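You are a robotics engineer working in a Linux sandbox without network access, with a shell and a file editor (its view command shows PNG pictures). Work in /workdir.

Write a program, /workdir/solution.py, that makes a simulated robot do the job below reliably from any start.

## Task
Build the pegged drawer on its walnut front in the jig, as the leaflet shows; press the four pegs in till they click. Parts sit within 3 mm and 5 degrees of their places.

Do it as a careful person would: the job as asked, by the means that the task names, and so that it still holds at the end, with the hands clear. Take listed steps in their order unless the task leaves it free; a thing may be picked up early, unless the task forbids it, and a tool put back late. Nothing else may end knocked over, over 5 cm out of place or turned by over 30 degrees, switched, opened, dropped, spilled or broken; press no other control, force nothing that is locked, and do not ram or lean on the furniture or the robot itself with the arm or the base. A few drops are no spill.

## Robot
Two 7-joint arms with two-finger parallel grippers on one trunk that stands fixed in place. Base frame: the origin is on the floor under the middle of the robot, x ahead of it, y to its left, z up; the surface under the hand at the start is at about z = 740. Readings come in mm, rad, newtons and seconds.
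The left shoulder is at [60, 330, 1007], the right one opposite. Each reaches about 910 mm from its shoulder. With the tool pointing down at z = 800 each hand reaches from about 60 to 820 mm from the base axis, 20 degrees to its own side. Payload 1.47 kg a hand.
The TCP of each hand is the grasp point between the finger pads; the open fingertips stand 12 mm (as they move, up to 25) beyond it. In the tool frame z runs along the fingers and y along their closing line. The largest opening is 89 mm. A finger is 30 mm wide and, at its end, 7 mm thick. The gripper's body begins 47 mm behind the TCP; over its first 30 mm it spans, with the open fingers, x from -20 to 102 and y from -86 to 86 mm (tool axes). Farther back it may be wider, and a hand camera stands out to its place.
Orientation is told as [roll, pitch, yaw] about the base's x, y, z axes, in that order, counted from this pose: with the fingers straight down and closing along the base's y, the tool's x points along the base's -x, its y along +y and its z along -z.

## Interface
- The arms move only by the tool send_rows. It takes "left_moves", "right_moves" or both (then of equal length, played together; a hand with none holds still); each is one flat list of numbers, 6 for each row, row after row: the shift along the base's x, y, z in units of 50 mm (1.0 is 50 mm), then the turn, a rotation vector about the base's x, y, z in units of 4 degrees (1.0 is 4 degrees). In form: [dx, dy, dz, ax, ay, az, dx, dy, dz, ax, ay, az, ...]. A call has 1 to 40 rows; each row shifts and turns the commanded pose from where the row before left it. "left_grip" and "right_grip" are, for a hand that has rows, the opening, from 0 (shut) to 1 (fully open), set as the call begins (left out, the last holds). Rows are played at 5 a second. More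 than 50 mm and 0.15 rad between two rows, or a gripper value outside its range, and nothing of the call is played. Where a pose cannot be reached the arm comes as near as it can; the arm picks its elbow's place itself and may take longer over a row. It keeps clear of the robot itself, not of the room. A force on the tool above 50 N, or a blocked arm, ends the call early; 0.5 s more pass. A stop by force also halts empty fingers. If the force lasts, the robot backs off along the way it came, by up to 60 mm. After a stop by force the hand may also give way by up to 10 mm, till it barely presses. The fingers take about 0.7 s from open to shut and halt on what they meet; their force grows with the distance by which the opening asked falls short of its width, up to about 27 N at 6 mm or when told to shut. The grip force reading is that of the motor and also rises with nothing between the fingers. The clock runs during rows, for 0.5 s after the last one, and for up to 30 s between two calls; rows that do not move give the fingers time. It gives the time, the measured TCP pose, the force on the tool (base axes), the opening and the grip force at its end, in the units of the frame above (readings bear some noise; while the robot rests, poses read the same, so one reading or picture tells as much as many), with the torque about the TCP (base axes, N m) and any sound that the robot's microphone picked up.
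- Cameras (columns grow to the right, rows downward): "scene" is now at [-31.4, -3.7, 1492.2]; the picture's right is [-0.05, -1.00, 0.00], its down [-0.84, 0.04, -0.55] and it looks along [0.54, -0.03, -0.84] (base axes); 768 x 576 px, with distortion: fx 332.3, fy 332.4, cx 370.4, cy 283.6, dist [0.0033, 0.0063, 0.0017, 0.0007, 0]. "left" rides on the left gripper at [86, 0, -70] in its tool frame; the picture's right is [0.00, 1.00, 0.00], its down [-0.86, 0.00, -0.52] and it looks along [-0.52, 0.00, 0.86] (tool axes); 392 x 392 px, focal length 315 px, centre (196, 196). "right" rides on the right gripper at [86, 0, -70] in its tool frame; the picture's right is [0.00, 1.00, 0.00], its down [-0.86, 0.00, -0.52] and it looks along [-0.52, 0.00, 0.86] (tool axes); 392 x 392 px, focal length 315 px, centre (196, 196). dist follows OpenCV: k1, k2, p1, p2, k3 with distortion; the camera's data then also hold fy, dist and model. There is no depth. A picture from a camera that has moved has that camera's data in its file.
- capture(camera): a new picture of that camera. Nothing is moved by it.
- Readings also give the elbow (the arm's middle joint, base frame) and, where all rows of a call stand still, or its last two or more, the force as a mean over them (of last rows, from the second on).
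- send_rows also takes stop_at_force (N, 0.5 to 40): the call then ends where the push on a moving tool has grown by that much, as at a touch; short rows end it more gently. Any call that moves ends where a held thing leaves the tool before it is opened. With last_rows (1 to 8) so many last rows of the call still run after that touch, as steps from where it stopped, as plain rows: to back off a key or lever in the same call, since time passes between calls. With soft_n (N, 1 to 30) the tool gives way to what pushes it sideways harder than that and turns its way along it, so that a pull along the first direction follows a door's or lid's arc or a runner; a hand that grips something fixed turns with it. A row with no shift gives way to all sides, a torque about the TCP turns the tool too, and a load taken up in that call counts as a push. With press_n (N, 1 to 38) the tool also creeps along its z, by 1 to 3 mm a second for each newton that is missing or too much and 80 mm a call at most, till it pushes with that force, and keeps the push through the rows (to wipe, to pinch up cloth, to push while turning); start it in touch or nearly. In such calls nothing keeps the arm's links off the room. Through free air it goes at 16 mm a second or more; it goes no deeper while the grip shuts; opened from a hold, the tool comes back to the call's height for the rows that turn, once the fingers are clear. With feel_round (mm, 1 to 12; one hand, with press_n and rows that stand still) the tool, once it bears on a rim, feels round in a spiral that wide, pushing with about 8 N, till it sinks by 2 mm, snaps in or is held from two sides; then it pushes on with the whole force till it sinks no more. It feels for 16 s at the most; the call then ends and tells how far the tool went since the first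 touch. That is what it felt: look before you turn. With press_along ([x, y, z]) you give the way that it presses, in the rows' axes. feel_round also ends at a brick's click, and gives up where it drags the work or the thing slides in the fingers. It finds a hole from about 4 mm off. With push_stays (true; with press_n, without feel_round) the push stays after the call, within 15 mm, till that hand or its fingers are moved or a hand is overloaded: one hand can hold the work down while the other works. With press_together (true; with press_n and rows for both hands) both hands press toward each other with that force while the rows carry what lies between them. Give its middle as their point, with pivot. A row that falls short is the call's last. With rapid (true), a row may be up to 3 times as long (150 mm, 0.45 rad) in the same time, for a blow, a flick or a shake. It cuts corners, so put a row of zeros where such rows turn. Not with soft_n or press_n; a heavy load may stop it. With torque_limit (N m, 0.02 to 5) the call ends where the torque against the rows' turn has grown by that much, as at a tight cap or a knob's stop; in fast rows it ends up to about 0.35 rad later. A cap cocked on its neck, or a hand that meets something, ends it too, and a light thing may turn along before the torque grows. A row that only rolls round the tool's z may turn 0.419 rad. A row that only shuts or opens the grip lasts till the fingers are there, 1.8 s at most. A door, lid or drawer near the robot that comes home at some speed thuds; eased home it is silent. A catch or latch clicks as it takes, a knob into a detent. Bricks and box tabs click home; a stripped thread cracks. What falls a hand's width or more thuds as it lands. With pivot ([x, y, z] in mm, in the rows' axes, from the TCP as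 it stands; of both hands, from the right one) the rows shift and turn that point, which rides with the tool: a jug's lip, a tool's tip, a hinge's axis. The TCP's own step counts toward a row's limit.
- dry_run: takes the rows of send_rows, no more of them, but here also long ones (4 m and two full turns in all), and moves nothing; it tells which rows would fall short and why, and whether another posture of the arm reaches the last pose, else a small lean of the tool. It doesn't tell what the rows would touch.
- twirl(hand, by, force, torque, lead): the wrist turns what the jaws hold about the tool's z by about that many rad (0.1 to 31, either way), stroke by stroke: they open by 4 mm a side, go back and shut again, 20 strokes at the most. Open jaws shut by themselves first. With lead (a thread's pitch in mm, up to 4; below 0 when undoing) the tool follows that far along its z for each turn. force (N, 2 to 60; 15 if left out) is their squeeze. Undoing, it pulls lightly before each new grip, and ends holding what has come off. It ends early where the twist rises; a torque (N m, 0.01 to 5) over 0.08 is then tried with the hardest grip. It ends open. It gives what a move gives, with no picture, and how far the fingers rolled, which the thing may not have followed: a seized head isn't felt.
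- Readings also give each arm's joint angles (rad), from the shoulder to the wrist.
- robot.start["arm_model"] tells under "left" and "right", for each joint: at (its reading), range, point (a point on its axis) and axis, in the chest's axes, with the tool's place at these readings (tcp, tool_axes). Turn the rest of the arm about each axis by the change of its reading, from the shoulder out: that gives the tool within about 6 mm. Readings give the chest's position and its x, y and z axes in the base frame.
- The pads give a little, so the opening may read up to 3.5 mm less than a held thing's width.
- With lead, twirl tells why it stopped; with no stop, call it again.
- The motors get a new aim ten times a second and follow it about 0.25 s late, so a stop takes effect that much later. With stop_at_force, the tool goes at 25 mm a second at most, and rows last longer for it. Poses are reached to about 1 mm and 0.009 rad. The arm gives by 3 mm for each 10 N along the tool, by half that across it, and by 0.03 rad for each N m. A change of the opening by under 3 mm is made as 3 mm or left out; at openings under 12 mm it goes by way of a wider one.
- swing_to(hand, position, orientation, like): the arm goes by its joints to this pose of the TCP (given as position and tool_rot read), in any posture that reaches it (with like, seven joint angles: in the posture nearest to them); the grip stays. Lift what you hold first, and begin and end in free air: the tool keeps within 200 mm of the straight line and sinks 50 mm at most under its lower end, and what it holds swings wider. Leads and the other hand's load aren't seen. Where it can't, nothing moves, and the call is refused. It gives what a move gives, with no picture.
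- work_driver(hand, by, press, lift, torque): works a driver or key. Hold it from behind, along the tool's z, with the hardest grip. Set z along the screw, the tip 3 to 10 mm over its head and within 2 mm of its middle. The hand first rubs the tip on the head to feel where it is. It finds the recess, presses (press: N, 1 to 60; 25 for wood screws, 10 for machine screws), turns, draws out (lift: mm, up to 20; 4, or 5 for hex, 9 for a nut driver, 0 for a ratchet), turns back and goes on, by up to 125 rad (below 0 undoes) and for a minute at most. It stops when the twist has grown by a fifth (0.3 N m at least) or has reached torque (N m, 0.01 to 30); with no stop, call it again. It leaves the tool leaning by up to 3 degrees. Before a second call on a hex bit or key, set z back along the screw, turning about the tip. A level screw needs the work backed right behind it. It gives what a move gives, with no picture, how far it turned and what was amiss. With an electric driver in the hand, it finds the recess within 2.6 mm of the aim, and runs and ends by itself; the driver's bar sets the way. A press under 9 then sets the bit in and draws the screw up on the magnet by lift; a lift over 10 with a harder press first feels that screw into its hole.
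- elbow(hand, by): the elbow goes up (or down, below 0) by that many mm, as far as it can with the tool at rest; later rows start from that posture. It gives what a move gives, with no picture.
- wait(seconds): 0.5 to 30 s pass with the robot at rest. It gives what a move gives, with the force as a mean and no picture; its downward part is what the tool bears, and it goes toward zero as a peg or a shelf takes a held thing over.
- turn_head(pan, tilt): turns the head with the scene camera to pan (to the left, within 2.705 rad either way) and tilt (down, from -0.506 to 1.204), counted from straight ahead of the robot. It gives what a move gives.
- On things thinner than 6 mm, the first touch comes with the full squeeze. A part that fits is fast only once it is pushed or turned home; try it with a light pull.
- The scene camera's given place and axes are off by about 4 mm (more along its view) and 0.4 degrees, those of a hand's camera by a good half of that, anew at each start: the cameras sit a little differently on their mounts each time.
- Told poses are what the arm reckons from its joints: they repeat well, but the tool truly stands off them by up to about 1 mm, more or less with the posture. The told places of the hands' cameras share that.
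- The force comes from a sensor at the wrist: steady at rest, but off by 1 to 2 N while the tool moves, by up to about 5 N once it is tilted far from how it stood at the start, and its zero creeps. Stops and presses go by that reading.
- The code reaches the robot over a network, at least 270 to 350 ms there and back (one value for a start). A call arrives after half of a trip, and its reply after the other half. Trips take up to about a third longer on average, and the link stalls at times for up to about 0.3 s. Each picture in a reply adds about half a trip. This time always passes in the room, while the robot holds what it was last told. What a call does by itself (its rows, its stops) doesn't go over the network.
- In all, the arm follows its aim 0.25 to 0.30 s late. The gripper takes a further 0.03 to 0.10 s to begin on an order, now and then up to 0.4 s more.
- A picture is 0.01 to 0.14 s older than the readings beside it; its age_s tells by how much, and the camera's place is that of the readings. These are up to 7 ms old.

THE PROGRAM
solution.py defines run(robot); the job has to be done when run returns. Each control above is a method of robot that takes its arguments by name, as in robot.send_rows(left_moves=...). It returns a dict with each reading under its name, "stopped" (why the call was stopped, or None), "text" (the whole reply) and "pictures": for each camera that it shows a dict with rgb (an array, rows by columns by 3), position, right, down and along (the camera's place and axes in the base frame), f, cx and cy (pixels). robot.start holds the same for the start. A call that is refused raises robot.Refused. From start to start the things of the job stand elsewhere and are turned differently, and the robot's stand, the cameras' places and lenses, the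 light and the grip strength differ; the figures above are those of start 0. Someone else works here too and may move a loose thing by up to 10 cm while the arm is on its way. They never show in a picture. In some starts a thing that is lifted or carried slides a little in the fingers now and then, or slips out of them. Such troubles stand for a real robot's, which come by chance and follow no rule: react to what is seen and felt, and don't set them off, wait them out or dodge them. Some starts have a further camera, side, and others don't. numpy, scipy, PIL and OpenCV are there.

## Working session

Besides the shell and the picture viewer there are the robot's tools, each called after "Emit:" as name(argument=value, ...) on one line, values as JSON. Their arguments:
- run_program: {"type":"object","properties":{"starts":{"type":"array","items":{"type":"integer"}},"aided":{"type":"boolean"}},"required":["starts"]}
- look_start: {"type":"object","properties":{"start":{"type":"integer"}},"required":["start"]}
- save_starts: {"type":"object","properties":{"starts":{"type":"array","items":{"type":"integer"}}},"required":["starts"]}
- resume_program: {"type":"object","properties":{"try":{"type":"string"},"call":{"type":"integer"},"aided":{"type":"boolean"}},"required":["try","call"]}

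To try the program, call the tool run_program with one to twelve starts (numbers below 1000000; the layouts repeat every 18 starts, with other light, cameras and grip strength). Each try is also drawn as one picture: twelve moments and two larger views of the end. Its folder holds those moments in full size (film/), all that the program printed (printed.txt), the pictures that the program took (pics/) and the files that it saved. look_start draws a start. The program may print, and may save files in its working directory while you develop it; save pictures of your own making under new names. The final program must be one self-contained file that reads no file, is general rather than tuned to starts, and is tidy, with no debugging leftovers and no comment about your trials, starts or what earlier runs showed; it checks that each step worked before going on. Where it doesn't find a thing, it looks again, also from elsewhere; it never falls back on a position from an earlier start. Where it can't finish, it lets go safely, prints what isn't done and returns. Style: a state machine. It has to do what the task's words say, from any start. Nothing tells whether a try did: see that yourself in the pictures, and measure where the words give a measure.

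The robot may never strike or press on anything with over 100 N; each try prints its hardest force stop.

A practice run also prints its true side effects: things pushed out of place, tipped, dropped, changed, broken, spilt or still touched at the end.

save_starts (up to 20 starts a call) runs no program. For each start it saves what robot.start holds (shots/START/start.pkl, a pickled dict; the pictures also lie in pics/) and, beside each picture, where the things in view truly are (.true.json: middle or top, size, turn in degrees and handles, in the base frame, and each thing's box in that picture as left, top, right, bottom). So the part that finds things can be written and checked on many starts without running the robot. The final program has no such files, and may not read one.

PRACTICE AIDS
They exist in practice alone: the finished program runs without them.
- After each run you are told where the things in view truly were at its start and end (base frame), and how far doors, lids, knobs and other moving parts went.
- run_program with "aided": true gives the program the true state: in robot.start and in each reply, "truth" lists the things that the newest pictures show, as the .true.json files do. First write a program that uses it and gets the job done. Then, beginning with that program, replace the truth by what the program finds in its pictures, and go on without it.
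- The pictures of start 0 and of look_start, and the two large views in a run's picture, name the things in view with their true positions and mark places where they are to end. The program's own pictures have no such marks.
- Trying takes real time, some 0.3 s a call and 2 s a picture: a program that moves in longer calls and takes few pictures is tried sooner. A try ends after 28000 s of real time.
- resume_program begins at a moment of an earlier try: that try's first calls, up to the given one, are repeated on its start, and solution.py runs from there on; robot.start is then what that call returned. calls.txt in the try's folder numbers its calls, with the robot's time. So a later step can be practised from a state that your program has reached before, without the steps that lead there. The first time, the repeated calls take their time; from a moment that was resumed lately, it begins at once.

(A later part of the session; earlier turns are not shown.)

```bash
cd /workdir && cat src/e_cell.py src/g_run.py
```

```text
# ---------------------------------------------------------------- what is on the table

# How far a body may be off along and about its axes, by how it is supported.
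FIXED = np.array([0.01, 0.01, 0.01, 0.001, 0.001, 0.001])
LYING = np.array([3, 3, 0.7, 0.2, 0.2, 2])
STANDING = np.array([1, 1, 0.5, 1, 0.6, 0.7])
HELD = np.array([3, 1, 3, 0.4, 2.5, 0.4])


def from_direction(wanted):
    """A viewpoint cost that prefers the camera in that direction from its target."""
    return lambda pose, direction: angle_between(direction, wanted) / 15


def raised_direction(azimuth, elevation):
    return turn(azimuth * Z) @ turn(-elevation * Y) @ X


class Cell:
    """The robot and what is known of the things before it. A body whose pose is None has not been found."""

    def __init__(self, robot):
        self.robot, self.reading = robot, robot.start
        self.arms = [Arm(self, 'left'), Arm(self, 'right')]
        self.head_mount = self.extent = None
        self.table = Body('table', Block((-500, 1500, -1200, 1200, TABLE - 100, TABLE)), Pose())
        self.columns = [Body('arm base', Block((-85, 85, -85, 85, -270, 0)), Pose(arm.chain.shoulder)) for arm in self.arms]
        self.front = Body('front', FRONT)
        self.sides = {way: Body(f'{name} side', SIDES[way]) for way, name in ((1, 'left'), (-1, 'right'))}
        self.back, self.bottom = Body('back', BACK), Body('bottom', BOTTOM)
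        self.pegs = [Body('peg', PEG) for _ in range(4)]
        self.side_stand, self.bottom_stand = Body('side stand', SIDE_STAND), Body('bottom stand', BOTTOM_STAND)
        self.rack, self.leaflet = Body('rack', RACK), Body('leaflet', LEAFLET)

    def parts(self):
        return [*self.sides.values(), self.back, self.bottom, *self.pegs]

    def jig(self):
        return [Body('jig', shape, self.front.pose @ Pose(-30 * Z)) for shape in (JIG, *JIG_BARS)]

    def bodies(self):
        bodies = [self.table, *self.columns, self.front, self.side_stand, self.bottom_stand, self.rack, self.leaflet, *self.parts()]
        if self.front.pose:
            bodies += self.jig()
        if self.extent is not None:
            bodies.append(Body('rail', RAIL, Pose((self.extent[1, 0], self.extent[:, 1].mean(), TABLE))))
        if self.leaflet.pose:
            bodies.append(Body('prop', LEAFLET_PROP, self.leaflet.pose @ LEAFLET_LEAN.inverse()))
        return [body for body in bodies if body.pose]

    def things(self, but=()):
        """The bodies that stand on the table."""
        return [body for body in self.bodies() if body is not self.table and body not in but]

    def nearest_arms(self, point):
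        return sorted(self.arms, key=lambda arm: norm(point - arm.chain.shoulder))

    def head_view(self, pan=0.0, tilt=0.98):
        """A picture of the head camera, with both arms out of its way."""
        for arm in self.arms:
            arm.park()
        if norm(np.subtract(self.reading['head pan, tilt'], (pan, tilt))) > 0.02:
            self.reading = self.robot.turn_head(pan=pan, tilt=tilt)
        picture = self.robot.capture(camera='scene')['pictures']['scene']
        note('picture', 'scene', picture, self)
        return View(picture, self.head_mount, [body for arm in self.arms for body in arm.bodies()])

    def hand_view(self, target, distance, direction, arm=None, marks=None):
        """A picture of the target from about that direction, by the given or else the nearer hand."""
        for arm in [arm] if arm else self.nearest_arms(target):
            if norm((arm.other().pose().p - target)[:2]) < 350:
                arm.other().park()
            try:
                pose = arm.viewpoint(target, distance, from_direction(direction), marks=marks)
            except Trouble:
                continue
            arm.travel(pose, OPEN)
            return arm.look()
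        raise Trouble('neither hand can get a view')

    def refit(self, views, body, slack, yaw_slack=4.0, play=LYING, riders=()):
        """Fit a body that has at most shifted and turned on its support; tells how well the pictures agree."""
        others = self.things()
        step = max(norm(view.pose.p - body.middle()) for view in views) / 250
        yaw_step = np.degrees(step / body.size() * 2.5)
        centre = body.middle()
        search(views, [body, *riders], others, Pose(centre), {0: (slack, step), 1: (slack, step), 5: (yaw_slack, yaw_step)})
        foot = np.append(body.middle()[:2], body.corners()[:, 2].min())
        adjust(views, {body: (Pose(foot, self.front.pose.R), play)}, others, (3, 2, 1.5, 1.5))
        share, count = agreement(views, body, others)
        note('fitted', self, views)
        note('refit', body.name, body.pose, share, count)
        return share if count >= 15 else 0.0

    def coloured(self, views, part):
        """Whether the pictures show the part's colour where it is thought to be."""
        points, matches = part.pose(part.shape.skin(part.size() / 14)), []
        for view in views:
            seen = points[view.shows(points, [part, *self.things([part])])]
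            seen += 2.5 * unit(part.middle() - seen)
            matches.extend(sample(colour_maps(view)['walnut' if part.shape is PEG else 'maple'], view.project(seen)))
        note('coloured', part.name, np.mean(matches or [0]), len(matches))
        return np.mean(matches or [0]) > 0.45

    def refit_lying(self, views, part, slack):
        return self.refit(views, part, slack, 140 * slack / part.size(), LYING * (1, 1, 1, 1, 1, 250 / part.size()))

    def refit_stand(self, views, stand, slack):
        """Fit a fixture again, with the parts that stand in it, if the pictures show enough of it."""
        before = stand.pose
        riders = [(part, before.inverse() @ part.pose) for part in self.parts()
                  if part.pose and part.upright() and stand.distance(part.pose((0, 0, part.shape.low[2] + 5))) < 0]
        if self.refit(views, stand, slack, play=LYING * (1, 1, 0.1, 0.1, 0.1, 1), riders=[part for part, _ in riders]) < 0.45:
            stand.pose = before
        for part, place in riders:
            part.pose = stand.pose @ place

    def views_of_table(self, near):
        """A picture of the head camera, then close ones of the whole table, first where the head does not see it."""
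        view = self.head_view()
        yield view
        unseen = grid(self.extent[0] + 20, self.extent[1] - 20, 25)
        unseen = unseen[np.all([body.distance(unseen) > 3 for body in self.things()], axis=0)]
        worth = np.where(view.shows(unseen + 5 * Z, self.things()), 0.1, 1) / (150 + norm(unseen - near)) ** 2
        neighbours = norm(unseen[:, None] - unseen) < 150
        for _ in range(16):
            if not worth.any():
                return
            patch = neighbours[(neighbours @ worth).argmax()] & (worth > 0)
            middle = np.average(unseen[patch], 0, worth[patch])
            try:
                view = self.hand_view(middle, 380, Z, marks=unseen[patch] + 5 * Z)
            except Trouble:
                worth[patch] = 0
                continue
            worth[view.shows(unseen + 5 * Z, self.things()) | (norm(unseen - middle) < 40)] = 0
            yield view

    def spot_part(self, view, part, low, high, ruled_out=()):
        """The frame on the table in which the view shows the part lying, or None."""
        yaws, step, colour = np.arange(0, 180, 4), 5, 'maple'
        if part.shape is PEG:
            yaws, step, colour = np.arange(0, 360, 15), 2.5, 'peg' if view.pose.p[2] > TABLE + 600 else 'walnut'
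        spots = grid(np.maximum(low[:2], self.extent[0]), np.minimum(high[:2], self.extent[1]), step)
        frame, score = spot(view, [(part.shape, LIES[part.shape][0], colour)], yaws, spots,
                            [*self.things([part]), *ruled_out], min(9, part.size() / 8))
        note('spot', part.name, frame, score)
        return frame if score > (0.68 if colour == 'peg' else 0.57) else None

    def examine(self, part, frame):
        """Measure from close by how a part lies that was seen about there; tells whether it is there."""
        for _ in range(3):
            part.pose = frame @ LIES[part.shape][0]
            try:
                view = self.hand_view(frame.p, 170 + 0.6 * part.size(), Z, marks=(part.corners() + part.middle()) / 2 + 9 * Z)
            except Trouble:
                break
            before, frame = frame, self.spot_part(view, part, frame.p - 130, frame.p + 130)
            if not frame:
                break
            if norm(frame.p - before.p) < 35:
                fits = []
                for lie in LIES[part.shape]:
                    part.pose = frame @ lie
                    share = self.refit_lying([view], part, 7)
                    fits.append((support([view], part, self.things()), share, part.pose))
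                note('lies', [round(fit[0]) for fit in fits])
                _, share, part.pose = max(fits, key=lambda fit: fit[0])
                if share > 0.55:
                    return True
        part.pose = None
        return False

    def locate(self, part):
        """Find a part that lies loose on the table."""
        last, part.pose = part.pose, None
        if last and self.examine(part, placed(np.append(last.p[:2], TABLE))):
            return
        ruled_out = []
        for view in self.views_of_table((last or self.front.pose).p):
            for _ in range(3):
                frame = self.spot_part(view, part, *self.extent, ruled_out)
                if not frame:
                    break
                if self.examine(part, frame):
                    return
                ruled_out.append(Body(part.name, part.shape, frame @ LIES[part.shape][0]))
        raise Trouble(f'cannot find the {part.name}')

    def survey(self):
        """Find the jig, the stands with their parts, the rack and the leaflet."""
        found = {}
        for pan, tilt in ((0, 0.98), (0.4, 1.05), (-0.4, 1.05)):
            view = self.head_view(pan, tilt)
            self.extent = table_extent(view) if self.extent is None else self.extent
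            for name in LOOKS:
                if name not in found:
                    known = [Body(other, shape, pose @ place) for other, pose in found.items() for shape, place, _ in LOOKS[other]]
                    yaws, step = (span(30, 6), 12) if name == 'leaflet' else (span(15, 5), 5)
                    pose, score = spot(view, LOOKS[name], yaws, grid(*self.extent, step), known)
                    note('spot', name, pose, score)
                    if score > 0.6:
                        found[name] = pose
            if len(found) == 5:
                break
        missing = {'jig', 'bottom stand', 'side stand', 'rack'} - set(found)
        if missing:
            raise Trouble(f'cannot find the {" or the ".join(sorted(missing))}')
        self.front.pose = found['jig'] @ Pose(30 * Z)
        self.side_stand.pose, self.bottom_stand.pose, self.rack.pose = found['side stand'], found['bottom stand'], found['rack']
        self.bottom.pose = self.bottom_stand.pose @ BOTTOM_SLOT
        for way, side in self.sides.items():
            side.pose = self.side_stand.pose @ SIDE_SLOTS[way]
        if 'leaflet' in found:
            self.leaflet.pose = found['leaflet'] @ LEAFLET_LEAN
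            self.refit([view], self.leaflet, 70, 10)

    def calibrate(self):
        """Measure the front with each hand from several sides; that also shows how the hands' cameras sit."""
        rough, poses, pictures = self.front.pose, [], []
        for arm in self.arms:
            views, azimuth = [], heading(rough.p - arm.chain.shoulder)
            for yaw, slant in zip(azimuth + arm.way * np.array([50, 140, 220, 300]), (30, 5, 40, 5)):
                def cost(pose, direction):
                    return abs(wrap(tilt_and_yaw(pose)[1] - yaw)) / 20 + abs(angle_between(direction, Z) - slant) / 10
                arm.travel(arm.viewpoint(self.front.pose.p, 250, cost), OPEN)
                views.append(arm.look())
            arm.mount = arm.mount @ calibrate(views, self.front, self.things([self.front]))
            share, _ = agreement(views, self.front, self.things())
            note('calibrated', arm.name, self.front.pose, arm.mount, share)
            if share < 0.65:
                arm.mount, self.front.pose = Pose(), rough
                raise Trouble(f'the {arm.name} camera does not show the front clearly')
            poses.append(self.front.pose)
            pictures.append(views)
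            arm.park()
        middle = poses[0].blend(poses[1], 0.5)
        self.front.pose = placed(middle.p, heading(middle.R[:, 0]))
        for arm, views in zip(self.arms, pictures):
            arm.mount = arm.mount @ adjust(views, {self.front: (self.front.pose, FIXED)}, self.things(), mount_play=MOUNT_PLAY)

    def align_head(self):
        """Find from the measured jig how the head camera sits, and measure the fixtures with it."""
        self.head_mount = None
        view = self.head_view()
        told, seen = view.pose, [Body('front', FRONT, self.front.pose), *self.jig()]
        search([view], seen, [], self.front.pose, {0: (26, 1.3), 1: (26, 1.3)})
        view.place(told + (self.front.pose.p - seen[0].pose.p))
        adjust([view], {body: (body.pose, FIXED) for body in [self.front, *self.jig()]}, (), (2, 1.5, 1.5), MOUNT_PLAY)
        self.head_mount = told.inverse() @ view.pose
        note('head', self.head_mount)
        self.extent = table_extent(view)
        for stand in (self.side_stand, self.bottom_stand, self.rack, self.leaflet):
            if stand.pose:
                self.refit_stand([view], stand, 25)

    def measure(self, arm, partners, watcher, focus, slipped):
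        """Fit the held part and the parts that it is to join, in the pictures of its hand and of the watching one."""
        part, tool, others = arm.load, arm.pose(), self.things()
        views = [arm.look()] + ([watcher.look()] if watcher else [])
        for body in partners:
            body.pose = body.rest or body.pose
        freedom = {body: (body.pose, FIXED if body is self.front else STANDING * 0.6) for body in partners}
        grip = tool @ Pose(15 * Z)
        if slipped:
            adjust(views, freedom, others, (4, 3, 2))
            upright = Pose(grip.p, np.array([unit(np.cross(tool.R[:, 1], Z)), tool.R[:, 1], Z]).T)
            upright.R[:, 2] = np.cross(upright.R[:, 0], upright.R[:, 1])
            size = part.size()
            search(views, [part], others, upright, {0: (5, 1), 2: (min(24, size / 4), 1), 4: (900 / size + 2, 90 / size)})
        adjust(views, {part: (grip, HELD), **freedom}, others, (3, 2, 1.5, 1.5), focus=focus)
        share, count = agreement(views, part, others)
        note('fitted', self, views)
        note('measure', part.name, part.pose, share, count, 'in hand moved', (tool @ arm.grasp).inverse() @ part.pose)
        arm.hold(part)
        return share


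# ---------------------------------------------------------------- the state machine

class State(enum.Enum):
    SURVEY = enum.auto()    # find the fixtures and calibrate the cameras
    CHOOSE = enum.auto()    # pick the leaflet's next step
    FIND = enum.auto()      # measure where its part is
    SHIFT = enum.auto()     # lay a part that lies awkwardly down elsewhere
    TAKE = enum.auto()
    SEAT = enum.auto()
    PRESS = enum.auto()
    CHECK = enum.auto()
    RECOVER = enum.auto()   # get clear after a trouble and decide where to go on
    FINISH = enum.auto()    # let go, park the arms and report
    END = enum.auto()


class Job:
    """Each state is a method that does its step and names the next state."""

    PATIENCE = 3    # troubles with one step before giving up

    def __init__(self, robot):
        self.cell = cell = Cell(robot)
        holes = itertools.product(PEG_ROWS, (-1, 1))
        self.fittings = [SideFitting(cell, -1), SideFitting(cell, 1), BackFitting(cell),
                         *(PegFitting(cell, peg, way, row) for peg, (row, way) in zip(cell.pegs, holes)), BottomFitting(cell)]
        self.fitting = self.fittings[0]
        self.failed = None

    def run(self):
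        state = State.SURVEY
        while state is not State.END:
            try:
                state = getattr(self, state.name.lower())()
            except (Trouble, self.cell.robot.Refused) as trouble:
                print(f'{state.name.lower()}: {trouble}')
                note('TROUBLE', trouble)
                self.fitting.troubles += 1
                self.failed = self.failed if state is State.RECOVER else state
                state = State.RECOVER if self.fitting.troubles <= self.PATIENCE else State.FINISH

    def survey(self):
        self.cell.survey()
        self.cell.calibrate()
        self.cell.align_head()
        return State.CHOOSE

    def choose(self):
        for self.fitting in self.fittings:
            if not self.fitting.done:
                return State.FIND
        return State.FINISH

    def find(self):
        self.fitting.find()
        return State.TAKE if self.fitting.plan() else State.SHIFT

    def shift(self):
        target = self.fitting.plan_shift()
        self.fitting.take()
        self.fitting.put_down(target)
        return State.FIND

    def take(self):
        self.fitting.watcher = None
        self.fitting.watch()
        self.fitting.take()
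        return State.SEAT

    def seat(self):
        self.fitting.seat()
        return State.PRESS

    def press(self):
        self.fitting.press()
        return State.CHECK

    def check(self):
        fitting = self.fitting
        if not fitting.sits(fitting.views()):
            raise Trouble(f'the {fitting.part.name} does not sit right')
        fitting.done, fitting.part.rest = True, fitting.part.pose
        return State.CHOOSE

    def recover(self):
        if self.failed is State.SURVEY:
            return State.SURVEY
        arm = self.fitting.arm
        if arm and arm.load:
            arm.feel(arm.aim + 15 * Z, 10, 4)
            return State.SEAT
        return State.PRESS if self.failed is State.PRESS else State.CHOOSE

    def finish(self):
        for arm in self.cell.arms:
            try:
                if arm.load:
                    self.fitting.put_down(self.fitting.origin)
                arm.park()
            except (Trouble, self.cell.robot.Refused) as trouble:
                print(f'finish: {trouble}')
        missing = [fitting.part.name for fitting in self.fittings if not fitting.done]
        print(f'Not done: {", ".join(missing)}.' if missing else 'The drawer is built.')
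        return State.END


def run(robot):
    Job(robot).run()
```

```bash
cd /workdir && cat src/f_job.py
```

```text
# ---------------------------------------------------------------- fitting the parts

class Grip:
    """A hold on a part: the pads, that deep along the fingers, hold a point, and the tool leans about the closing line."""

    def __init__(self, cost, point, depth, yaw, lean, thickness, gap=10, frame=Pose()):
        pose = tool_at((0, 0, 0), yaw, lean * level(yaw + 90))
        self.pose = frame @ (pose + (point - pose(depth * Z)))
        self.cost, self.thickness, self.opening = cost, thickness, thickness + 2 * gap


DITHER = [(0, 0), (0, 0), (0, 0), (1, 1), (-1, -1), (-1, 1), (1, -1), (2, 0), (-2, 0), (0, 2), (0, -2), (0, 0)]


class Fitting:
    """The work of putting one part in its place."""

    lift = approach = None      # how far the part is lifted; from how far the fingers come
    hover = 30                  # how far over its place the part is first held
    spins = (0,)                # the turns about z that leave the part as it is
    wobble = STANDING           # how far the part may be off where it stands

    def __init__(self, cell, part):
        self.cell, self.part = cell, part
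        self.arm = self.grip = self.origin = self.watcher = self.post = None
        self.done = False
        self.troubles = 0

    def burden(self, arm, poses, opening, limit):
        """A cost for holding the tool at the poses, or infinity if it is impossible or above the limit."""
        if min(map(arm.chain.spare, poses)) < 12:
            return np.inf
        strain = max(map(arm.chain.strain, poses))
        if strain >= limit:
            return np.inf
        obstacles = self.cell.things([self.part]) + [Body('table', self.cell.table.shape, Pose(Z))]
        room = min(arm.room(pose, opening, obstacles) for pose in poses)
        return strain + 2 / (room + 1) if room > -0.5 else np.inf

    def plan(self, grips=None, places=None):
        """Choose the hand and the grip that can take the part and bring it to the places; tells whether there is one."""
        grips, places = grips or self.grips(), places or self.places()
        best, least = None, np.inf
        options = [(grip.cost + norm(self.part.pose.p - arm.chain.shoulder) / 150, arm, grip)
                   for grip in grips for arm in self.cell.arms]
        for cost, arm, grip in sorted(options, key=lambda option: option[0]):
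            if cost >= least:
                break
            cost += self.burden(arm, [place @ grip.pose for place in places], grip.opening, least - cost)
            for spin in self.spins if cost < least else ():
                pose = self.part.pose @ placed(0 * Z, spin)
                tool = pose @ grip.pose
                if self.part.upright() or abs(tool.R[2, 1]) < 0.2:
                    total = cost + self.burden(arm, [tool, tool @ Pose(-25 * Z), tool + self.lift * Z], grip.opening, least - cost)
                    if total < least:
                        best, least = (arm, grip, pose), total
        if best:
            self.arm, self.grip, self.part.pose = best
            note('plan', self.part.name, self.arm.name, least, self.grip.pose)
        return bool(best)

    def shifting_grips(self):
        """Grips from above across the part as it lies, wherever the fingers can span it."""
        part = self.part
        axis = part.pose.R[:, np.argmax(part.shape.high - part.shape.low)]
        frame = placed(np.append(part.middle()[:2], TABLE), heading(axis))
        length, width, height = np.ptp(frame.local(part.corners()), axis=0)
        frame, height = part.pose.inverse() @ frame, min(height, 12) / 2
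        spans = [(width, (0, 180), self.holds(length)), (length, (90, -90), [0])]
        return [Grip(abs(lean) / 30 + abs(along) / 50, (along, 0, height), fingertip(thickness) - height + 2, yaw, lean, thickness, 7, frame)
                for thickness, yaws, alongs in spans if thickness < 75
                for yaw in yaws for along in alongs for lean in span(45, 15)]

    def holds(self, length):
        return span(length / 3, 20)

    def plan_shift(self):
        """Plan to lay the part down where it can be taken for fitting; returns that pose."""
        cell, part, now, grips = self.cell, self.part, self.part.pose, self.shifting_grips()
        spots = grid(cell.extent[0] + 40, cell.extent[1] - 40, 25)
        free = np.min([body.distance(spots + 5 * Z) for body in cell.things([part])], axis=0)
        costs = norm(spots - now.p) / 200 + norm(spots - cell.front.pose.p) / 200 + 8 * np.exp(-free / (30 + part.size() / 2))
        lie = resting_like(part)
        for _ in range(5 if grips and self.plan(grips, [now]) else 0):
            spot = spots[costs.argmin()]
            costs[norm(spots - spot) < 80] = np.inf
            for yaw in (0, 45, -45, 90, -90, 135, -135, 180):
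                target = placed(spot, yaw) @ lie
                skin = target(part.shape.skin(12))
                if ((skin[:, :2] > cell.extent[0]) & (skin[:, :2] < cell.extent[1])).all() and clearance(skin, cell.things([part])) > 15:
                    part.pose = target
                    handy, part.pose = self.plan(), now
                    if handy and self.plan(grips, [target, target + self.lift * Z]):
                        return target
        raise Trouble(f'neither hand can take the {part.name} as it lies')

    def watch(self):
        """Put the other hand where its camera sees the joint while the part is brought to it."""
        other, (points, cost, distance) = self.arm.other(), self.sight()
        if self.watcher is other and other.pose().near(self.post, 3, 2):
            return
        poses = self.places() + ([] if self.arm.load else [self.part.pose + self.lift * Z])
        ahead = [body for pose in poses for body in self.arm.bodies(pose @ self.grip.pose, self.grip.opening)]
        ahead += [Body('path', self.part.shape, pose) for pose in poses]
        marks = np.vstack([point + 12 * np.vstack([np.eye(3), -np.eye(3)[:2]]) + 3 * Z for point in points])
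        self.watcher = None
        try:
            self.post = other.viewpoint(np.mean(points, axis=0), distance, cost, ahead, marks)
            other.travel(self.post, OPEN)
            self.watcher = other
        except Trouble as trouble:
            note('no watcher', trouble)
            other.park()

    def views(self):
        return [arm.look() for arm in (self.arm, self.watcher) if arm]

    def confirm(self, views):
        """Fit the part again where it waits to be taken; tells whether it is there."""
        before = self.part.pose
        if self.part.upright() and self.part.shape is not BACK:
            share = self.cell.refit(views, self.part, 3, 1, self.wobble)
        else:
            share = self.cell.refit_lying(views, self.part, 4)
        return share > 0.45 and self.part.pose.near(before, 8, 12) and self.cell.coloured(views, self.part)

    def find_in_stand(self, stand, slot, distance, elevation):
        """Look for the part in its stand, and else on the table."""
        cell, part = self.cell, self.part
        last, part.pose = part.pose, stand.pose @ slot
        if last and last.near(part.pose, 40, 180):
            view = cell.hand_view(part.middle() + 20 * Z, distance, raised_direction(180, elevation))
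            cell.refit_stand([view], stand, 12)
            if self.confirm([view]):
                return
        part.pose = last
        cell.locate(part)

    def take(self):
        """Grip the part as planned, after a last look at it from just above, and lift it."""
        arm, part, grip = self.arm, self.part, self.grip
        approach = grip.pose @ Pose(-self.approach * Z)
        arm.travel(part.pose @ approach, grip.opening)
        if not self.confirm([arm.look()]):
            raise Trouble(f'the {part.name} is not where it was')
        self.origin, goal = part.pose, part.pose @ grip.pose
        arm.line(part.pose @ approach)
        if arm.feel(goal, 6, 4) and not arm.pose().near(goal, 2.5, 2):
            raise Trouble(f'the fingers met something above the {part.name}')
        if abs(arm.shut() - grip.thickness + 0.3) > 2:
            raise Trouble(f'the fingers missed the {part.name}')
        tool = arm.pose()
        part.pose = tool @ Pose((goal.local(tool.p) * (-1, 0, -1))) @ grip.pose.inverse()
        arm.hold(part)
        arm.line(tool + self.lift * Z, 8)

    def measure(self, key, slipped=False):
        """See how the part sits in the fingers, most exactly near its key point."""
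        share = self.cell.measure(self.arm, self.partners(), self.watcher, self.part.pose(key), slipped)
        if share < 0.45:
            if slipped:
                raise Trouble(f'cannot see how the {self.part.name} sits in the fingers')
            self.measure(key, True)

    def bring(self, pose, key):
        """Carry the part over the pose given by the function, see how it hangs, and come down to just above."""
        self.arm.travel((pose() + self.hover * Z) @ self.grip.pose)
        self.watch()
        self.measure(key, slipped=True)
        self.arm.settle(self.arm.carrying(pose() + 4 * Z))
        self.measure(key)

    def enter(self, pose, key, depth, dither=(0.3, 0.3)):
        """Lower the key point by depth below the pose where it meets the rim; if it catches, lift, aim anew and retry."""
        arm = self.arm
        for offset in DITHER:
            shift = self.cell.front.pose.R @ np.append(np.multiply(offset, dither), 0)
            arm.settle(arm.carrying(pose() + shift + 2.5 * Z))
            arm.send(arm.steps(arm.carrying(pose() + shift - depth * Z)))
            self.measure(key)
            miss = self.part.pose(key) - pose()(key)
            note('enter', self.part.name, miss, arm.read('wrist_force'))
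            if miss[2] < -0.55 * depth:
                return
            arm.send(arm.steps(arm.aim + (depth + 2.5) * Z))
            self.measure(key)
        raise Trouble(f'the {self.part.name} does not go in')

    def let_go(self):
        arm = self.arm
        arm.open(self.grip.opening)
        arm.line(arm.pose() @ Pose(-self.approach * Z), 10)

    def put_down(self, pose):
        """Set the held part down softly at that pose, and let go."""
        arm = self.arm
        arm.travel(arm.carrying(pose + self.lift * Z))
        arm.feel(arm.carrying(pose - 2 * Z), 4)
        self.let_go()

    def push(self, top, home, forces):
        """Press a point down with shut fingers toward the height home; tells whether it snapped or got there."""
        arm, least = self.arm, np.inf
        now = tilt_and_yaw(arm.pose())[1]
        for lean, twist in itertools.product((0, 10, -10, 20, -20), span(180, 30)):
            tool = Grip(0, top, fingertip(0), now + twist, lean, 0).pose
            cost = abs(lean) / 5 + abs(twist) / 90
            cost += self.burden(arm, [tool + 15 * Z, tool + (home - top[2]) * Z], 0, least - cost)
            if cost < least:
                pose, least = tool, cost
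        if least == np.inf:
            raise Trouble(f'the {arm.name} hand cannot get at the {self.part.name} to press it')
        arm.travel(pose + 15 * Z, 0)
        snapped, left = False, -np.inf
        if arm.feel(pose + (home - top[2] - 6) * Z, 4, 3):
            snapped, left = arm.press(forces, home - 3), arm.tip()[2] - home
        arm.send(arm.straight(arm.aim + 30 * Z, 10))
        arm.aim = arm.pose()
        note('pushed', self.part.name, snapped, left)
        return -4 < left < (2.5 if snapped else self.proud)

    def press(self):
        """Most parts need no pressing."""

    def sits(self, views):
        """Whether the pictures show the part in its place; the parts that it joins are measured with it."""
        cell, part = self.cell, self.part
        part.pose = self.place()
        adjust(views, {body: (body.pose, FIXED if body is cell.front else STANDING) for body in [part, *self.partners()]}, cell.things())
        share, _ = agreement(views, part, cell.things())
        note('fitted', cell, views)
        note('sits', part.name, self.place().inverse() @ part.pose, share, cell.coloured(views, part))
        return share > 0.5 and part.pose.near(self.place(), 2.5, 3) and cell.coloured(views, part)


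class SideFitting(Fitting):
    lift, approach = 55, 55

    def __init__(self, cell, way):
        super().__init__(cell, cell.sides[way])
        self.way = way

    def place(self):
        return self.cell.front.pose @ Pose((5, self.way * PITCH, -HOUSING_DEPTH))

    def places(self):
        return [self.place(), self.place() + (HOUSING_DEPTH + self.hover) * Z]

    def partners(self):
        return [self.cell.front]

    def find(self):
        self.find_in_stand(self.cell.side_stand, SIDE_SLOTS[self.way], 270, 55)

    def grips(self):
        if self.part.upright():
            return [Grip(abs(lean) / 20, (0, 0, SHOULDER - 25), 10, yaw, lean, 15) for yaw in (0, 180) for lean in span(40, 10)]
        return [Grip(abs(abs(lean) - 45) / 20, (0, 0, SHOULDER - 30), 18, yaw, lean, 66)
                for yaw in (90, -90) for lean in span(60, 7.5) if abs(lean) > 25]

    def sight(self):
        return [self.place()(HOUSING_DEPTH * Z)], from_direction(raised_direction(125 * self.arm.other().way, 36)), 190

    def seat(self):
        arm, foot = self.arm, np.zeros(3)
        self.bring(lambda: self.place() + HOUSING_DEPTH * Z, foot)
        arm.settle(arm.carrying(self.place() + (HOUSING_DEPTH + 3) * Z))
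        arm.feel(arm.carrying(self.place() - 2 * Z), 5)
        if self.part.pose.p[2] > self.place().p[2] + 3:
            arm.feel_round(3, 10)
        self.measure(foot)
        note('side', self.place().inverse() @ self.part.pose)
        if self.part.pose.p[2] > self.place().p[2] + 2.5:
            raise Trouble(f'the {self.part.name} does not go into its housing')
        self.let_go()


class BackFitting(Fitting):
    lift, approach = 30, 45

    def __init__(self, cell):
        super().__init__(cell, cell.back)

    def shoulder(self, way):
        """The point of a side that the middle of the back's housing comes to rest on."""
        return self.cell.sides[way].pose((-8, 0, SHOULDER))

    def place(self):
        left, right = self.shoulder(1), self.shoulder(-1)
        return placed((left + right) / 2 + 10 * Z, heading(left - right) - 90)

    def places(self):
        return [self.place(), self.place() + (5 + self.hover) * Z]

    def partners(self):
        return [self.cell.front, *self.cell.sides.values()]

    def find(self):
        self.cell.locate(self.part)

    def grips(self):
        return [Grip(abs(lean) / 15 + abs(along) / 10, (0, along, -7), 14, yaw, lean, 58, 9)
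                for yaw in (90, -90) for lean in span(40, 10) for along in span(40, 10)]

    def sight(self):
        return [self.place()((-35, way * PITCH, -10)) for way in (1, -1)], from_direction(raised_direction(180, 35)), 260

    def seat(self):
        """One housing goes onto its side first; that end then steers the other."""
        arm, first = self.arm, self.arm.other().way
        short = -1.5 * self.cell.front.pose.R[:, 0]

        def key(way):
            return np.array([0, way * PITCH, -15])

        def entry(way, roll):
            pose = self.place().turned(self.cell.front.pose.R @ (-first * roll, 0, 0))
            return pose + (self.shoulder(way) + short - pose(key(way)))

        self.bring(lambda: entry(first, 2.0), key(first))
        self.enter(lambda: entry(first, 2.0), key(first), 3.5, (0, 0.3))
        for offset in DITHER:
            shift = 0.3 * offset[1] * self.cell.front.pose.R[:, 1]
            arm.send(arm.steps(arm.carrying(entry(-first, 1.7) + shift + 2.5 * Z)))
            arm.send(arm.steps(arm.carrying(entry(-first, 0) + shift - 3.8 * Z), 1.5))
            self.measure(key(-first))
            miss = self.part.pose(key(-first)) - self.shoulder(-first)
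            note('second end', miss, self.part.pose(key(first)) - self.shoulder(first), arm.read('wrist_force'))
            if miss[2] < -2:
                break
        else:
            raise Trouble('the back does not go onto the second side')
        arm.send(arm.steps(arm.carrying(self.place() + 1.2 * Z)))
        arm.send(arm.steps(arm.carrying(self.place() - 1 * Z)))
        self.measure(np.zeros(3))
        self.let_go()


class PegFitting(Fitting):
    lift, approach, hover = 40, 30, 20
    spins = range(0, 360, 30)
    wobble = np.array([1, 1, 0.4, 1, 1, 0.01])
    proud = 0.3

    def __init__(self, cell, peg, way, row):
        super().__init__(cell, peg)
        self.way, self.row = way, row

    def mouth(self):
        return self.cell.back.pose @ Pose((self.row + 3, self.way * PITCH, 0))

    def place(self):
        return self.mouth() @ Pose(-PEG_SHANK * Z)

    def places(self):
        return [self.mouth() - 14 * Z, self.mouth() + self.hover * Z]

    def partners(self):
        return [self.cell.front, *self.cell.sides.values(), self.cell.back]

    def find(self):
        """Take the pegs of the rack first; they are all alike."""
        cell = self.cell
        last, loose = self.part.pose, [self.part] + [peg for peg in cell.pegs if peg is not self.part and not peg.rest]
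        view = cell.hand_view(cell.rack.pose(30 * Z), 200, raised_direction(180, 60))
        for peg in loose:
            peg.pose = None
        cell.refit_stand([view], cell.rack, 12)
        poses = [cell.rack.pose @ slot for slot in RACK_SLOTS[::-self.way]]
        poses = [pose for pose in poses if cell.coloured([view], Body('peg', PEG, pose))]
        for peg, pose in zip(loose, poses):
            peg.pose = pose
        if not poses:
            self.part.pose = last
            cell.locate(self.part)

    def grips(self):
        if self.part.upright():
            return [Grip(abs(lean) / 15, (0, 0, 33), 18, yaw, lean, 13, 6.5) for yaw in self.spins for lean in span(30, 15)]
        return [Grip(abs(abs(lean) - 40) / 15, (0, 0, 33), 21, yaw, lean, 13, 6.5)
                for yaw in self.spins for lean in span(60, 10) if abs(lean) > 15]

    def holds(self, length):
        return [14]

    def sight(self):
        closing = (self.mouth() @ self.grip.pose).R[:, 1]

        def cost(pose, direction):
            return abs(angle_between(direction, Z) - 60) / 15 + abs(abs(wrap(2 * (heading(direction) - heading(closing)))) / 2 - 55) / 25
        return [self.mouth().p], cost, 170

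    def seat(self):
        self.bring(self.mouth, np.zeros(3))
        self.enter(self.mouth, np.zeros(3), 4)
        self.arm.feel(self.arm.carrying(self.mouth() - 14 * Z), 5)
        self.let_go()

    def press(self):
        top = self.mouth()((self.mouth().local(self.part.pose.p)[2] + PEG_LENGTH) * Z)
        if not self.push(top, self.place()(PEG_LENGTH * Z)[2], range(8, 39, 5)):
            raise Trouble('the peg does not click home')


class BottomFitting(Fitting):
    lift, approach = 45, 50
    spins = (0, 180)
    wobble = STANDING * (1, 1, 1, 0.3, 3, 1)
    proud = 2.5

    def __init__(self, cell):
        super().__init__(cell, cell.bottom)

    def place(self):
        return self.cell.front.pose @ Pose((29, 0, 83))

    def slot(self, way):
        """The middle of a groove's mouth, as deep in as the bottom reaches."""
        return self.cell.sides[way].pose((24, -2 * way, 171))

    def rim(self):
        left, right = self.slot(1), self.slot(-1)
        return placed((left + right) / 2 + 89 * Z, heading(left - right) - 90)

    def places(self):
        return [self.rim(), self.rim() + (self.hover + 5) * Z, self.place() + 35 * Z]

    def partners(self):
        return [self.cell.front, *self.cell.sides.values(), self.cell.back]

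    def find(self):
        self.find_in_stand(self.cell.bottom_stand, BOTTOM_SLOT, 320, 45)

    def grips(self):
        return [Grip(abs(lean) / 15 + abs(along) / 20, (0, along, 74), 10, yaw, lean, 5)
                for yaw in (90, -90) for lean in span(45, 7.5) for along in span(40, 20)]

    def sight(self):
        way = self.arm.other().way
        return [self.slot(way)], from_direction(raised_direction(135 * way, 40)), 200

    def seat(self):
        """One corner goes into its groove first, then the other; the bottom slides the last bit by itself."""
        arm, first = self.arm, self.arm.other().way

        def key(way):
            return np.array([0, way * 105.5, -89])

        def entry():
            pose = self.rim().turned(self.cell.front.pose.R @ (-first * 2.0, 0, 0))
            return pose + (self.slot(first) - first * 1.0 * self.cell.front.pose.R[:, 1] - pose(key(first)))

        self.bring(entry, key(first))
        self.enter(entry, key(first), 4, (0.3, 0))
        for offset in DITHER:
            shift = 0.3 * offset[0] * self.cell.front.pose.R[:, 0]
            touched = arm.feel(arm.carrying(self.rim() + shift - 7 * Z), 4)
            self.measure(key(-first))
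            miss = self.part.pose(key(-first)) - self.slot(-first)
            note('second corner', touched, miss, self.part.pose(key(first)) - self.slot(first))
            if miss[2] < -5:
                break
            arm.line(arm.carrying(entry() - 4 * Z), 3)
        else:
            raise Trouble('the bottom does not go into the second groove')
        arm.feel(arm.carrying(self.place() + 28 * Z), 6, 4)
        self.measure(np.zeros(3))
        if self.part.pose.p[2] > self.place().p[2] + 50:
            raise Trouble('the bottom sticks in the grooves')
        self.let_go()

    def press(self):
        top = self.place()(89 * Z)
        if not self.push(top + (self.part.pose.p[2] - self.place().p[2]) * Z, top[2], (6, 11)):
            raise Trouble('the bottom does not go all the way down')
```

```bash
cd /workdir && cat dev/build.py dev/ed.py dev/recorder.py dev/lib.py dev/layout.py dev/log.sh dev/pic.py; ls runs | tail -20
```

```text
"""build.py [final | extra files...]: join src/*.py into solution.py"""
import sys,glob,re
text=''.join(open(f).read() for f in sorted(glob.glob('/workdir/src/[a-z]_*.py')))
if sys.argv[1:]==['final']:
    text=''.join(l for l in text.splitlines(True) if not re.match(r'\s*note\(',l))
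else:
    text+=''.join('\n\n'+open(f).read() for f in sys.argv[1:])+open('/workdir/dev/recorder.py').read()
compile(text,'solution.py','exec')
open('/workdir/solution.py','w').write(text)
print(len(text.splitlines()),'lines')
"""from ed import rep: rep(file, old, new)"""
import glob
def rep(key, old, new, n=1):
    p=glob.glob('/workdir/src/%s_*.py'%key)[0]; s=open(p).read()
    assert s.count(old)>=1, ('missing', old[:70])
    assert n==0 or s.count(old)==n, ('count', s.count(old), old[:70])
    open(p,'w').write(s.replace(old,new))
def between(key, a, b, new):
    """replace from the start of a up to (not including) b"""
    p=glob.glob('/workdir/src/%s_*.py'%key)[0]; s=open(p).read()
    assert s.count(a)==1, ('count', s.count(a), a[:70])
    i=s.index(a); j=s.index(b,i+1) if b else len(s)
    open(p,'w').write(s[:i]+new+s[j:])


import pickle as _pk, time as _tm
_LOG = {'pics': [], 't0': _tm.process_time()}
np.set_printoptions(precision=2, suppress=True, linewidth=200)
def _f(a):
    if isinstance(a, Pose): return str(np.r_[a.p, turn_of(a.R)])
    if isinstance(a, (float, np.floating)): return '%.2f' % a
    return str(a)
def show(p): return np.r_[p.p, turn_of(p.R)]
def _all(c): return [c.front, c.side_stand, c.bottom_stand, c.rack, c.leaflet, *c.parts()]
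def _p(x): return x and (x.p, x.R)
def _state(cell):
    return dict(read={k: v for k, v in cell.reading.items() if k not in ('pictures', 'text', 'arm_model')}, start=cell.robot.start, extent=cell.extent,
        poses=[_p(b.pose) for b in _all(cell)], mounts=[_p(m.mount) for m in cell.arms] + [_p(cell.head_mount)],
        load=[(_all(cell).index(m.load), _p(m.grasp), m.load_width) if m.load else None for m in cell.arms])
def note(kind, *a):
    if kind == 'picture':
        cam, pic, cell = a
        _LOG['pics'].append(dict(cam=cam, pic=pic, **_state(cell)))
        _LOG.setdefault('lines', []).append('  pic %d %s t=%.0f' % (len(_LOG['pics']) - 1, cam, cell.reading['clock']))
    elif kind == 'fitted':
        cell, views = a
        for v in views:
            for d in _LOG['pics'][-6:]:
                if np.array_equal(d['pic']['rgb'][200], v.image[200]): d.update(poses=_state(cell)['poses'], slack=v.slack)
    elif kind == 'stuck':
        arm, goal = a
        _LOG.setdefault('stuck', []).append(dict(arm=arm.name, goal=(goal.p, goal.R), **_state(arm.cell)))
        _LOG.setdefault('lines', []).append('stuck %s %s' % (arm.name, _f(goal)))
    elif kind in ('send', 'swing'):
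        arm, st = a; r = arm.cell.reading; p = arm.pose(); tilt, yaw = tilt_and_yaw(p); _LOG['calls'] = _LOG.get('calls', 0) + 1
        _LOG.setdefault('lines', []).append('  %s %s t=%.1f p=%s tilt=%s yaw=%.1f F=%s w=%.1f q=%s %s %s' % (kind, arm.name[0], r['clock'], np.round(p.p, 1), np.round(tilt[:2], 1), yaw, arm.read('wrist_force'), arm.read('width'), np.round(arm.joints(), 1), (st or '')[:90], r.get('heard') or ''))
    else:
        _LOG.setdefault('lines', []).append(kind + ' ' + ' '.join(_f(x) for x in a))
_run = run
def run(robot):
    try: _run(robot)
    finally:
        _pk.dump(_LOG['pics'], open('pics.pkl', 'wb'))
        _pk.dump(_LOG.get('stuck', []), open('stuck.pkl', 'wb'))
        open('log.txt', 'w').write('\n'.join(_LOG.get('lines', [])) + '\n')
        print('cpu %.0f s, %d pictures, %d moves' % (_tm.process_time() - _LOG['t0'], len(_LOG['pics']), _LOG.get('calls', 0)))
import sys,pickle,glob,json,os
exec(''.join(open(f).read() for f in sorted(glob.glob('/workdir/src/[a-z]_*.py'))))
np.set_printoptions(precision=2,suppress=True,linewidth=170)
def tool_of(read,h): return Pose(read[h+'_position'],Rotation.from_euler('xyz',read[h+'_tool_rot']).as_matrix()@np.diag([-1.,1,-1]))
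def mkview(d,mount=None):
    scr=[]
    for h in('left','right'):
        bx=gripper_boxes(d['read'][h+'_width'])
        scr+=[Body('g',Block(b),tool_of(d['read'],h)) for b in (bx[:-1] if h==d['cam'] else bx)]
    return View(d['pic'],mount,scr)
def draw(view,bodies,others=(),s=2,crop=None,gamma=0.75,flip=True):
    im=(255*(view.image[:,:,::-1]/255)**gamma).astype(np.uint8)
    im=cv2.resize(im,None,fx=s,fy=s,interpolation=cv2.INTER_CUBIC)
    for b in bodies:
        P,T=outline(view,b,list(bodies)+list(others))
        if not len(P): continue
        n,o,c=edge_offsets(view,P,T,1.5)
        for q,oo in zip(view.project(P),o):
            col=(255,0,0) if np.isnan(oo) else (0,255,0) if abs(oo)<0.5 else (0,0,255)
            cv2.circle(im,tuple(np.round(((q+0.5)*s-0.5)*16).astype(int)),10,col,-1,cv2.LINE_AA,4)
    if crop is not None:
        c,h=crop; c=(view.project(c)*s).astype(int); im=cv2.getRectSubPix(im,(2*h,2*h),tuple(map(float,c)))
    return im[::-1,::-1].copy() if flip and view.size[0]==392 else im
def tile(ims,cols,out='/workdir/tmp/m.png'):
    H=max(i.shape[0] for i in ims);W=max(i.shape[1] for i in ims)
    ims=[cv2.copyMakeBorder(i,0,H-i.shape[0],0,W-i.shape[1],0) for i in ims]
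    while len(ims)%cols: ims.append(ims[0]*0)
    cv2.imwrite(out,np.vstack([np.hstack(ims[i:i+cols]) for i in range(0,len(ims),cols)]))
def show(p): return np.r_[p.p,turn_of(p.R)]
def edge_stats(views,body,others=(),minn=12):
    """mean offset of each straight edge, as mm along the two axes across it (least squares over the views)"""
    acc={}
    for view in views:
        P,T=outline(view,body,others)
        if not len(P): continue
        n,o,c=edge_offsets(view,P,T,2)
        L=body.pose.local(P); Tl=T@body.pose.R
        pull=np.stack([((view.project(P+0.5*a)-view.project(P-0.5*a))*n).sum(1) for a in body.pose.R.T],1)
        for l,t,oo,g in zip(L,Tl,o,pull):
            k=np.argmax(abs(t))
            if abs(t[k])<0.9999 or np.isnan(oo): continue
            key=('xyz'[k],)+tuple(float(round(l[j],1)) for j in range(3) if j!=k)
            acc.setdefault(key,[]).append((np.delete(g,k),oo))
    for key,v in sorted(acc.items()):
        if len(v)<minn: continue
        A=np.array([a for a,_ in v]);b=np.array([a for _,a in v]); w=np.ones(len(b))
        for _ in range(4):
            x=np.linalg.solve(A.T*w@A+np.eye(2)*0.05*len(b),A.T*w@b); w=1/(1+((b-A@x)/0.4)**2)
        print(key,len(v),x,'rms %.2f'%np.median(abs(b-A@x)))
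def note(*a): pass
SH={'front':FRONT,'left side':SIDES[1],'right side':SIDES[-1],'back':BACK,'bottom':BOTTOM,'peg':PEG,'side stand':SIDE_STAND,'bottom stand':BOTTOM_STAND,'rack':RACK,'leaflet':LEAFLET}
def lastrun(start): return sorted(glob.glob('/workdir/runs/*_start%d'%start))[-1]
def load(start): return pickle.load(open((lastrun(start) if isinstance(start,int) else start)+'/pics.pkl','rb'))
def _all(c): return [c.front, c.side_stand, c.bottom_stand, c.rack, c.leaflet, *c.parts()]
def _P(x): return x and Pose(*x)
def cell_of(d):
    class Rb: start=d['start']
    c=Cell(Rb()); c.reading=d['read']; c.extent=d['extent']; c.head_mount=_P(d['mounts'][2])
    for b,p in zip(_all(c),d['poses']): b.pose=_P(p)
    for m,l,mt in zip(c.arms,d['load'],d['mounts']):
        m.aim=m.pose(); m.mount=_P(mt)
        if l: m.load,m.grasp,m.load_width=_all(c)[l[0]],_P(l[1]),l[2]
    return c
def view_of(d,c=None):
    c=c or cell_of(d)
    if d['cam']=='scene': return View(d['pic'],c.head_mount,[b for a in c.arms for b in a.bodies()])
    a=c.arms[d['cam']=='right']; v=View(d['pic'],a.mount,a.hull()[:-1]+a.other().bodies())
    if d.get('slack') is not None: v.place(v.told,d['slack'])
    return v
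def stuck(start,i=-1):
    d=pickle.load(open((lastrun(start) if isinstance(start,int) else start)+'/stuck.pkl','rb'))[i]; c=cell_of(d)
    return c,c.arms[d['arm']=='right'],Pose(*d['goal'])
def why(arm,poses,surface=None):
    q=arm.joints(); obs=arm.obstacles(); surface=arm.surface() if surface is None else surface
    for p in poses:
        q=arm.chain.solve(p,q)
        if q is None: print(p.p,'no ik',arm.chain.spare(p)); return
        ce,ra=arm.chain.links(q)
        print(p.p,q,min((round((b.distance(p(surface))).min(),1),b.name) for b in obs),min((round((b.distance(ce)-ra).min(),1),b.name) for b in obs))
exec(open('/workdir/dev/truth.py').read())
def true_cell(s):
    """a cell with the true poses of start s (arms parked)"""
    class Rb: start=pickle.load(open(f'/workdir/shots/{s}/start.pkl','rb'))
    c=Cell(Rb()); F=np.array([*FS[s%18],740.])
    T=[t for f in glob.glob(f'/workdir/shots/{s}/pics/*.true.json') for t in json.load(open(f))['things']]
    g=lambda n:[t for t in T if n in t['name']]
    c.front.pose=Pose(F+30*Z); c.side_stand.pose=Pose(F+(35,280,0)); c.rack.pose=Pose(F+(-100,280,0)); c.bottom_stand.pose=Pose(F+(48,-310,0))
    c.bottom.pose=c.bottom_stand.pose@BOTTOM_SLOT
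    for w in (1,-1): c.sides[w].pose=c.side_stand.pose@SIDE_SLOTS[w]
    c.extent=np.array([[F[0]-230,-600],[900,600.]])
    if g('leaf'): l=g('leaf')[0]; c.leaflet.pose=placed(placed(l['centre'],l['yaw']+90)((-96,0,0))*(1,1,0)+740*Z,l['yaw']+90)@LEAFLET_LEAN
    if g('back'): b=g('back')[0]; c.back.pose=placed([*b['centre'][:2],755],b['yaw']+90)
    return c,[t for t in g('peg') if t['tilt']>20][:1]
#!/bin/bash
# log.sh start [all|pattern]: the last log of that start
d=$(ls -d /workdir/runs/*_start$1 | tail -1); echo $d
if [ -z "$2" ]; then grep -v "^  " $d/log.txt; else grep -E "$2" $d/log.txt; fi | cut -c1-${W:-200} | sed 's/  */ /g; s/\[ /[/g'
"""pic.py start i j k ... [s=scale] [raw] [cols=n]: pictures of the last run with the model as it stood at the next picture or stuck"""
exec(open('/workdir/dev/lib.py').read())
a=sys.argv[1:]; P=load(int(a[0]) if a[0].isdigit() else '/workdir/runs/'+a[0]); opt=dict(x.split('=') for x in a[1:] if '=' in x); ims=[]
for i in [int(x) for x in a[1:] if x.lstrip('-').isdigit()]:
    d=P[i]; c=cell_of(d); v=view_of(d,c); B=c.things()
    im=draw(v,[] if 'raw' in a else [b for b in B if b.name not in('arm base','prop','rail','jig','leaflet')],B,s=float(opt.get('s',1.5)))
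    cv2.putText(im,'%d %s'%(i%len(P),d['cam']),(4,14),0,0.5,(255,255,255)); ims.append(im)
tile(ims,int(opt.get('cols',min(len(ims),2 if len(ims)<5 else 3))))
015_start10
016_start10
017_start10
018_start10
019_start10
020_start10
021_start10
022_start10
023_start10
024_start10
025_start10
026_start10
027_start10
028_start9
029_start9
030_start11
030_start3
030_start4
030_start9
031_start10
```

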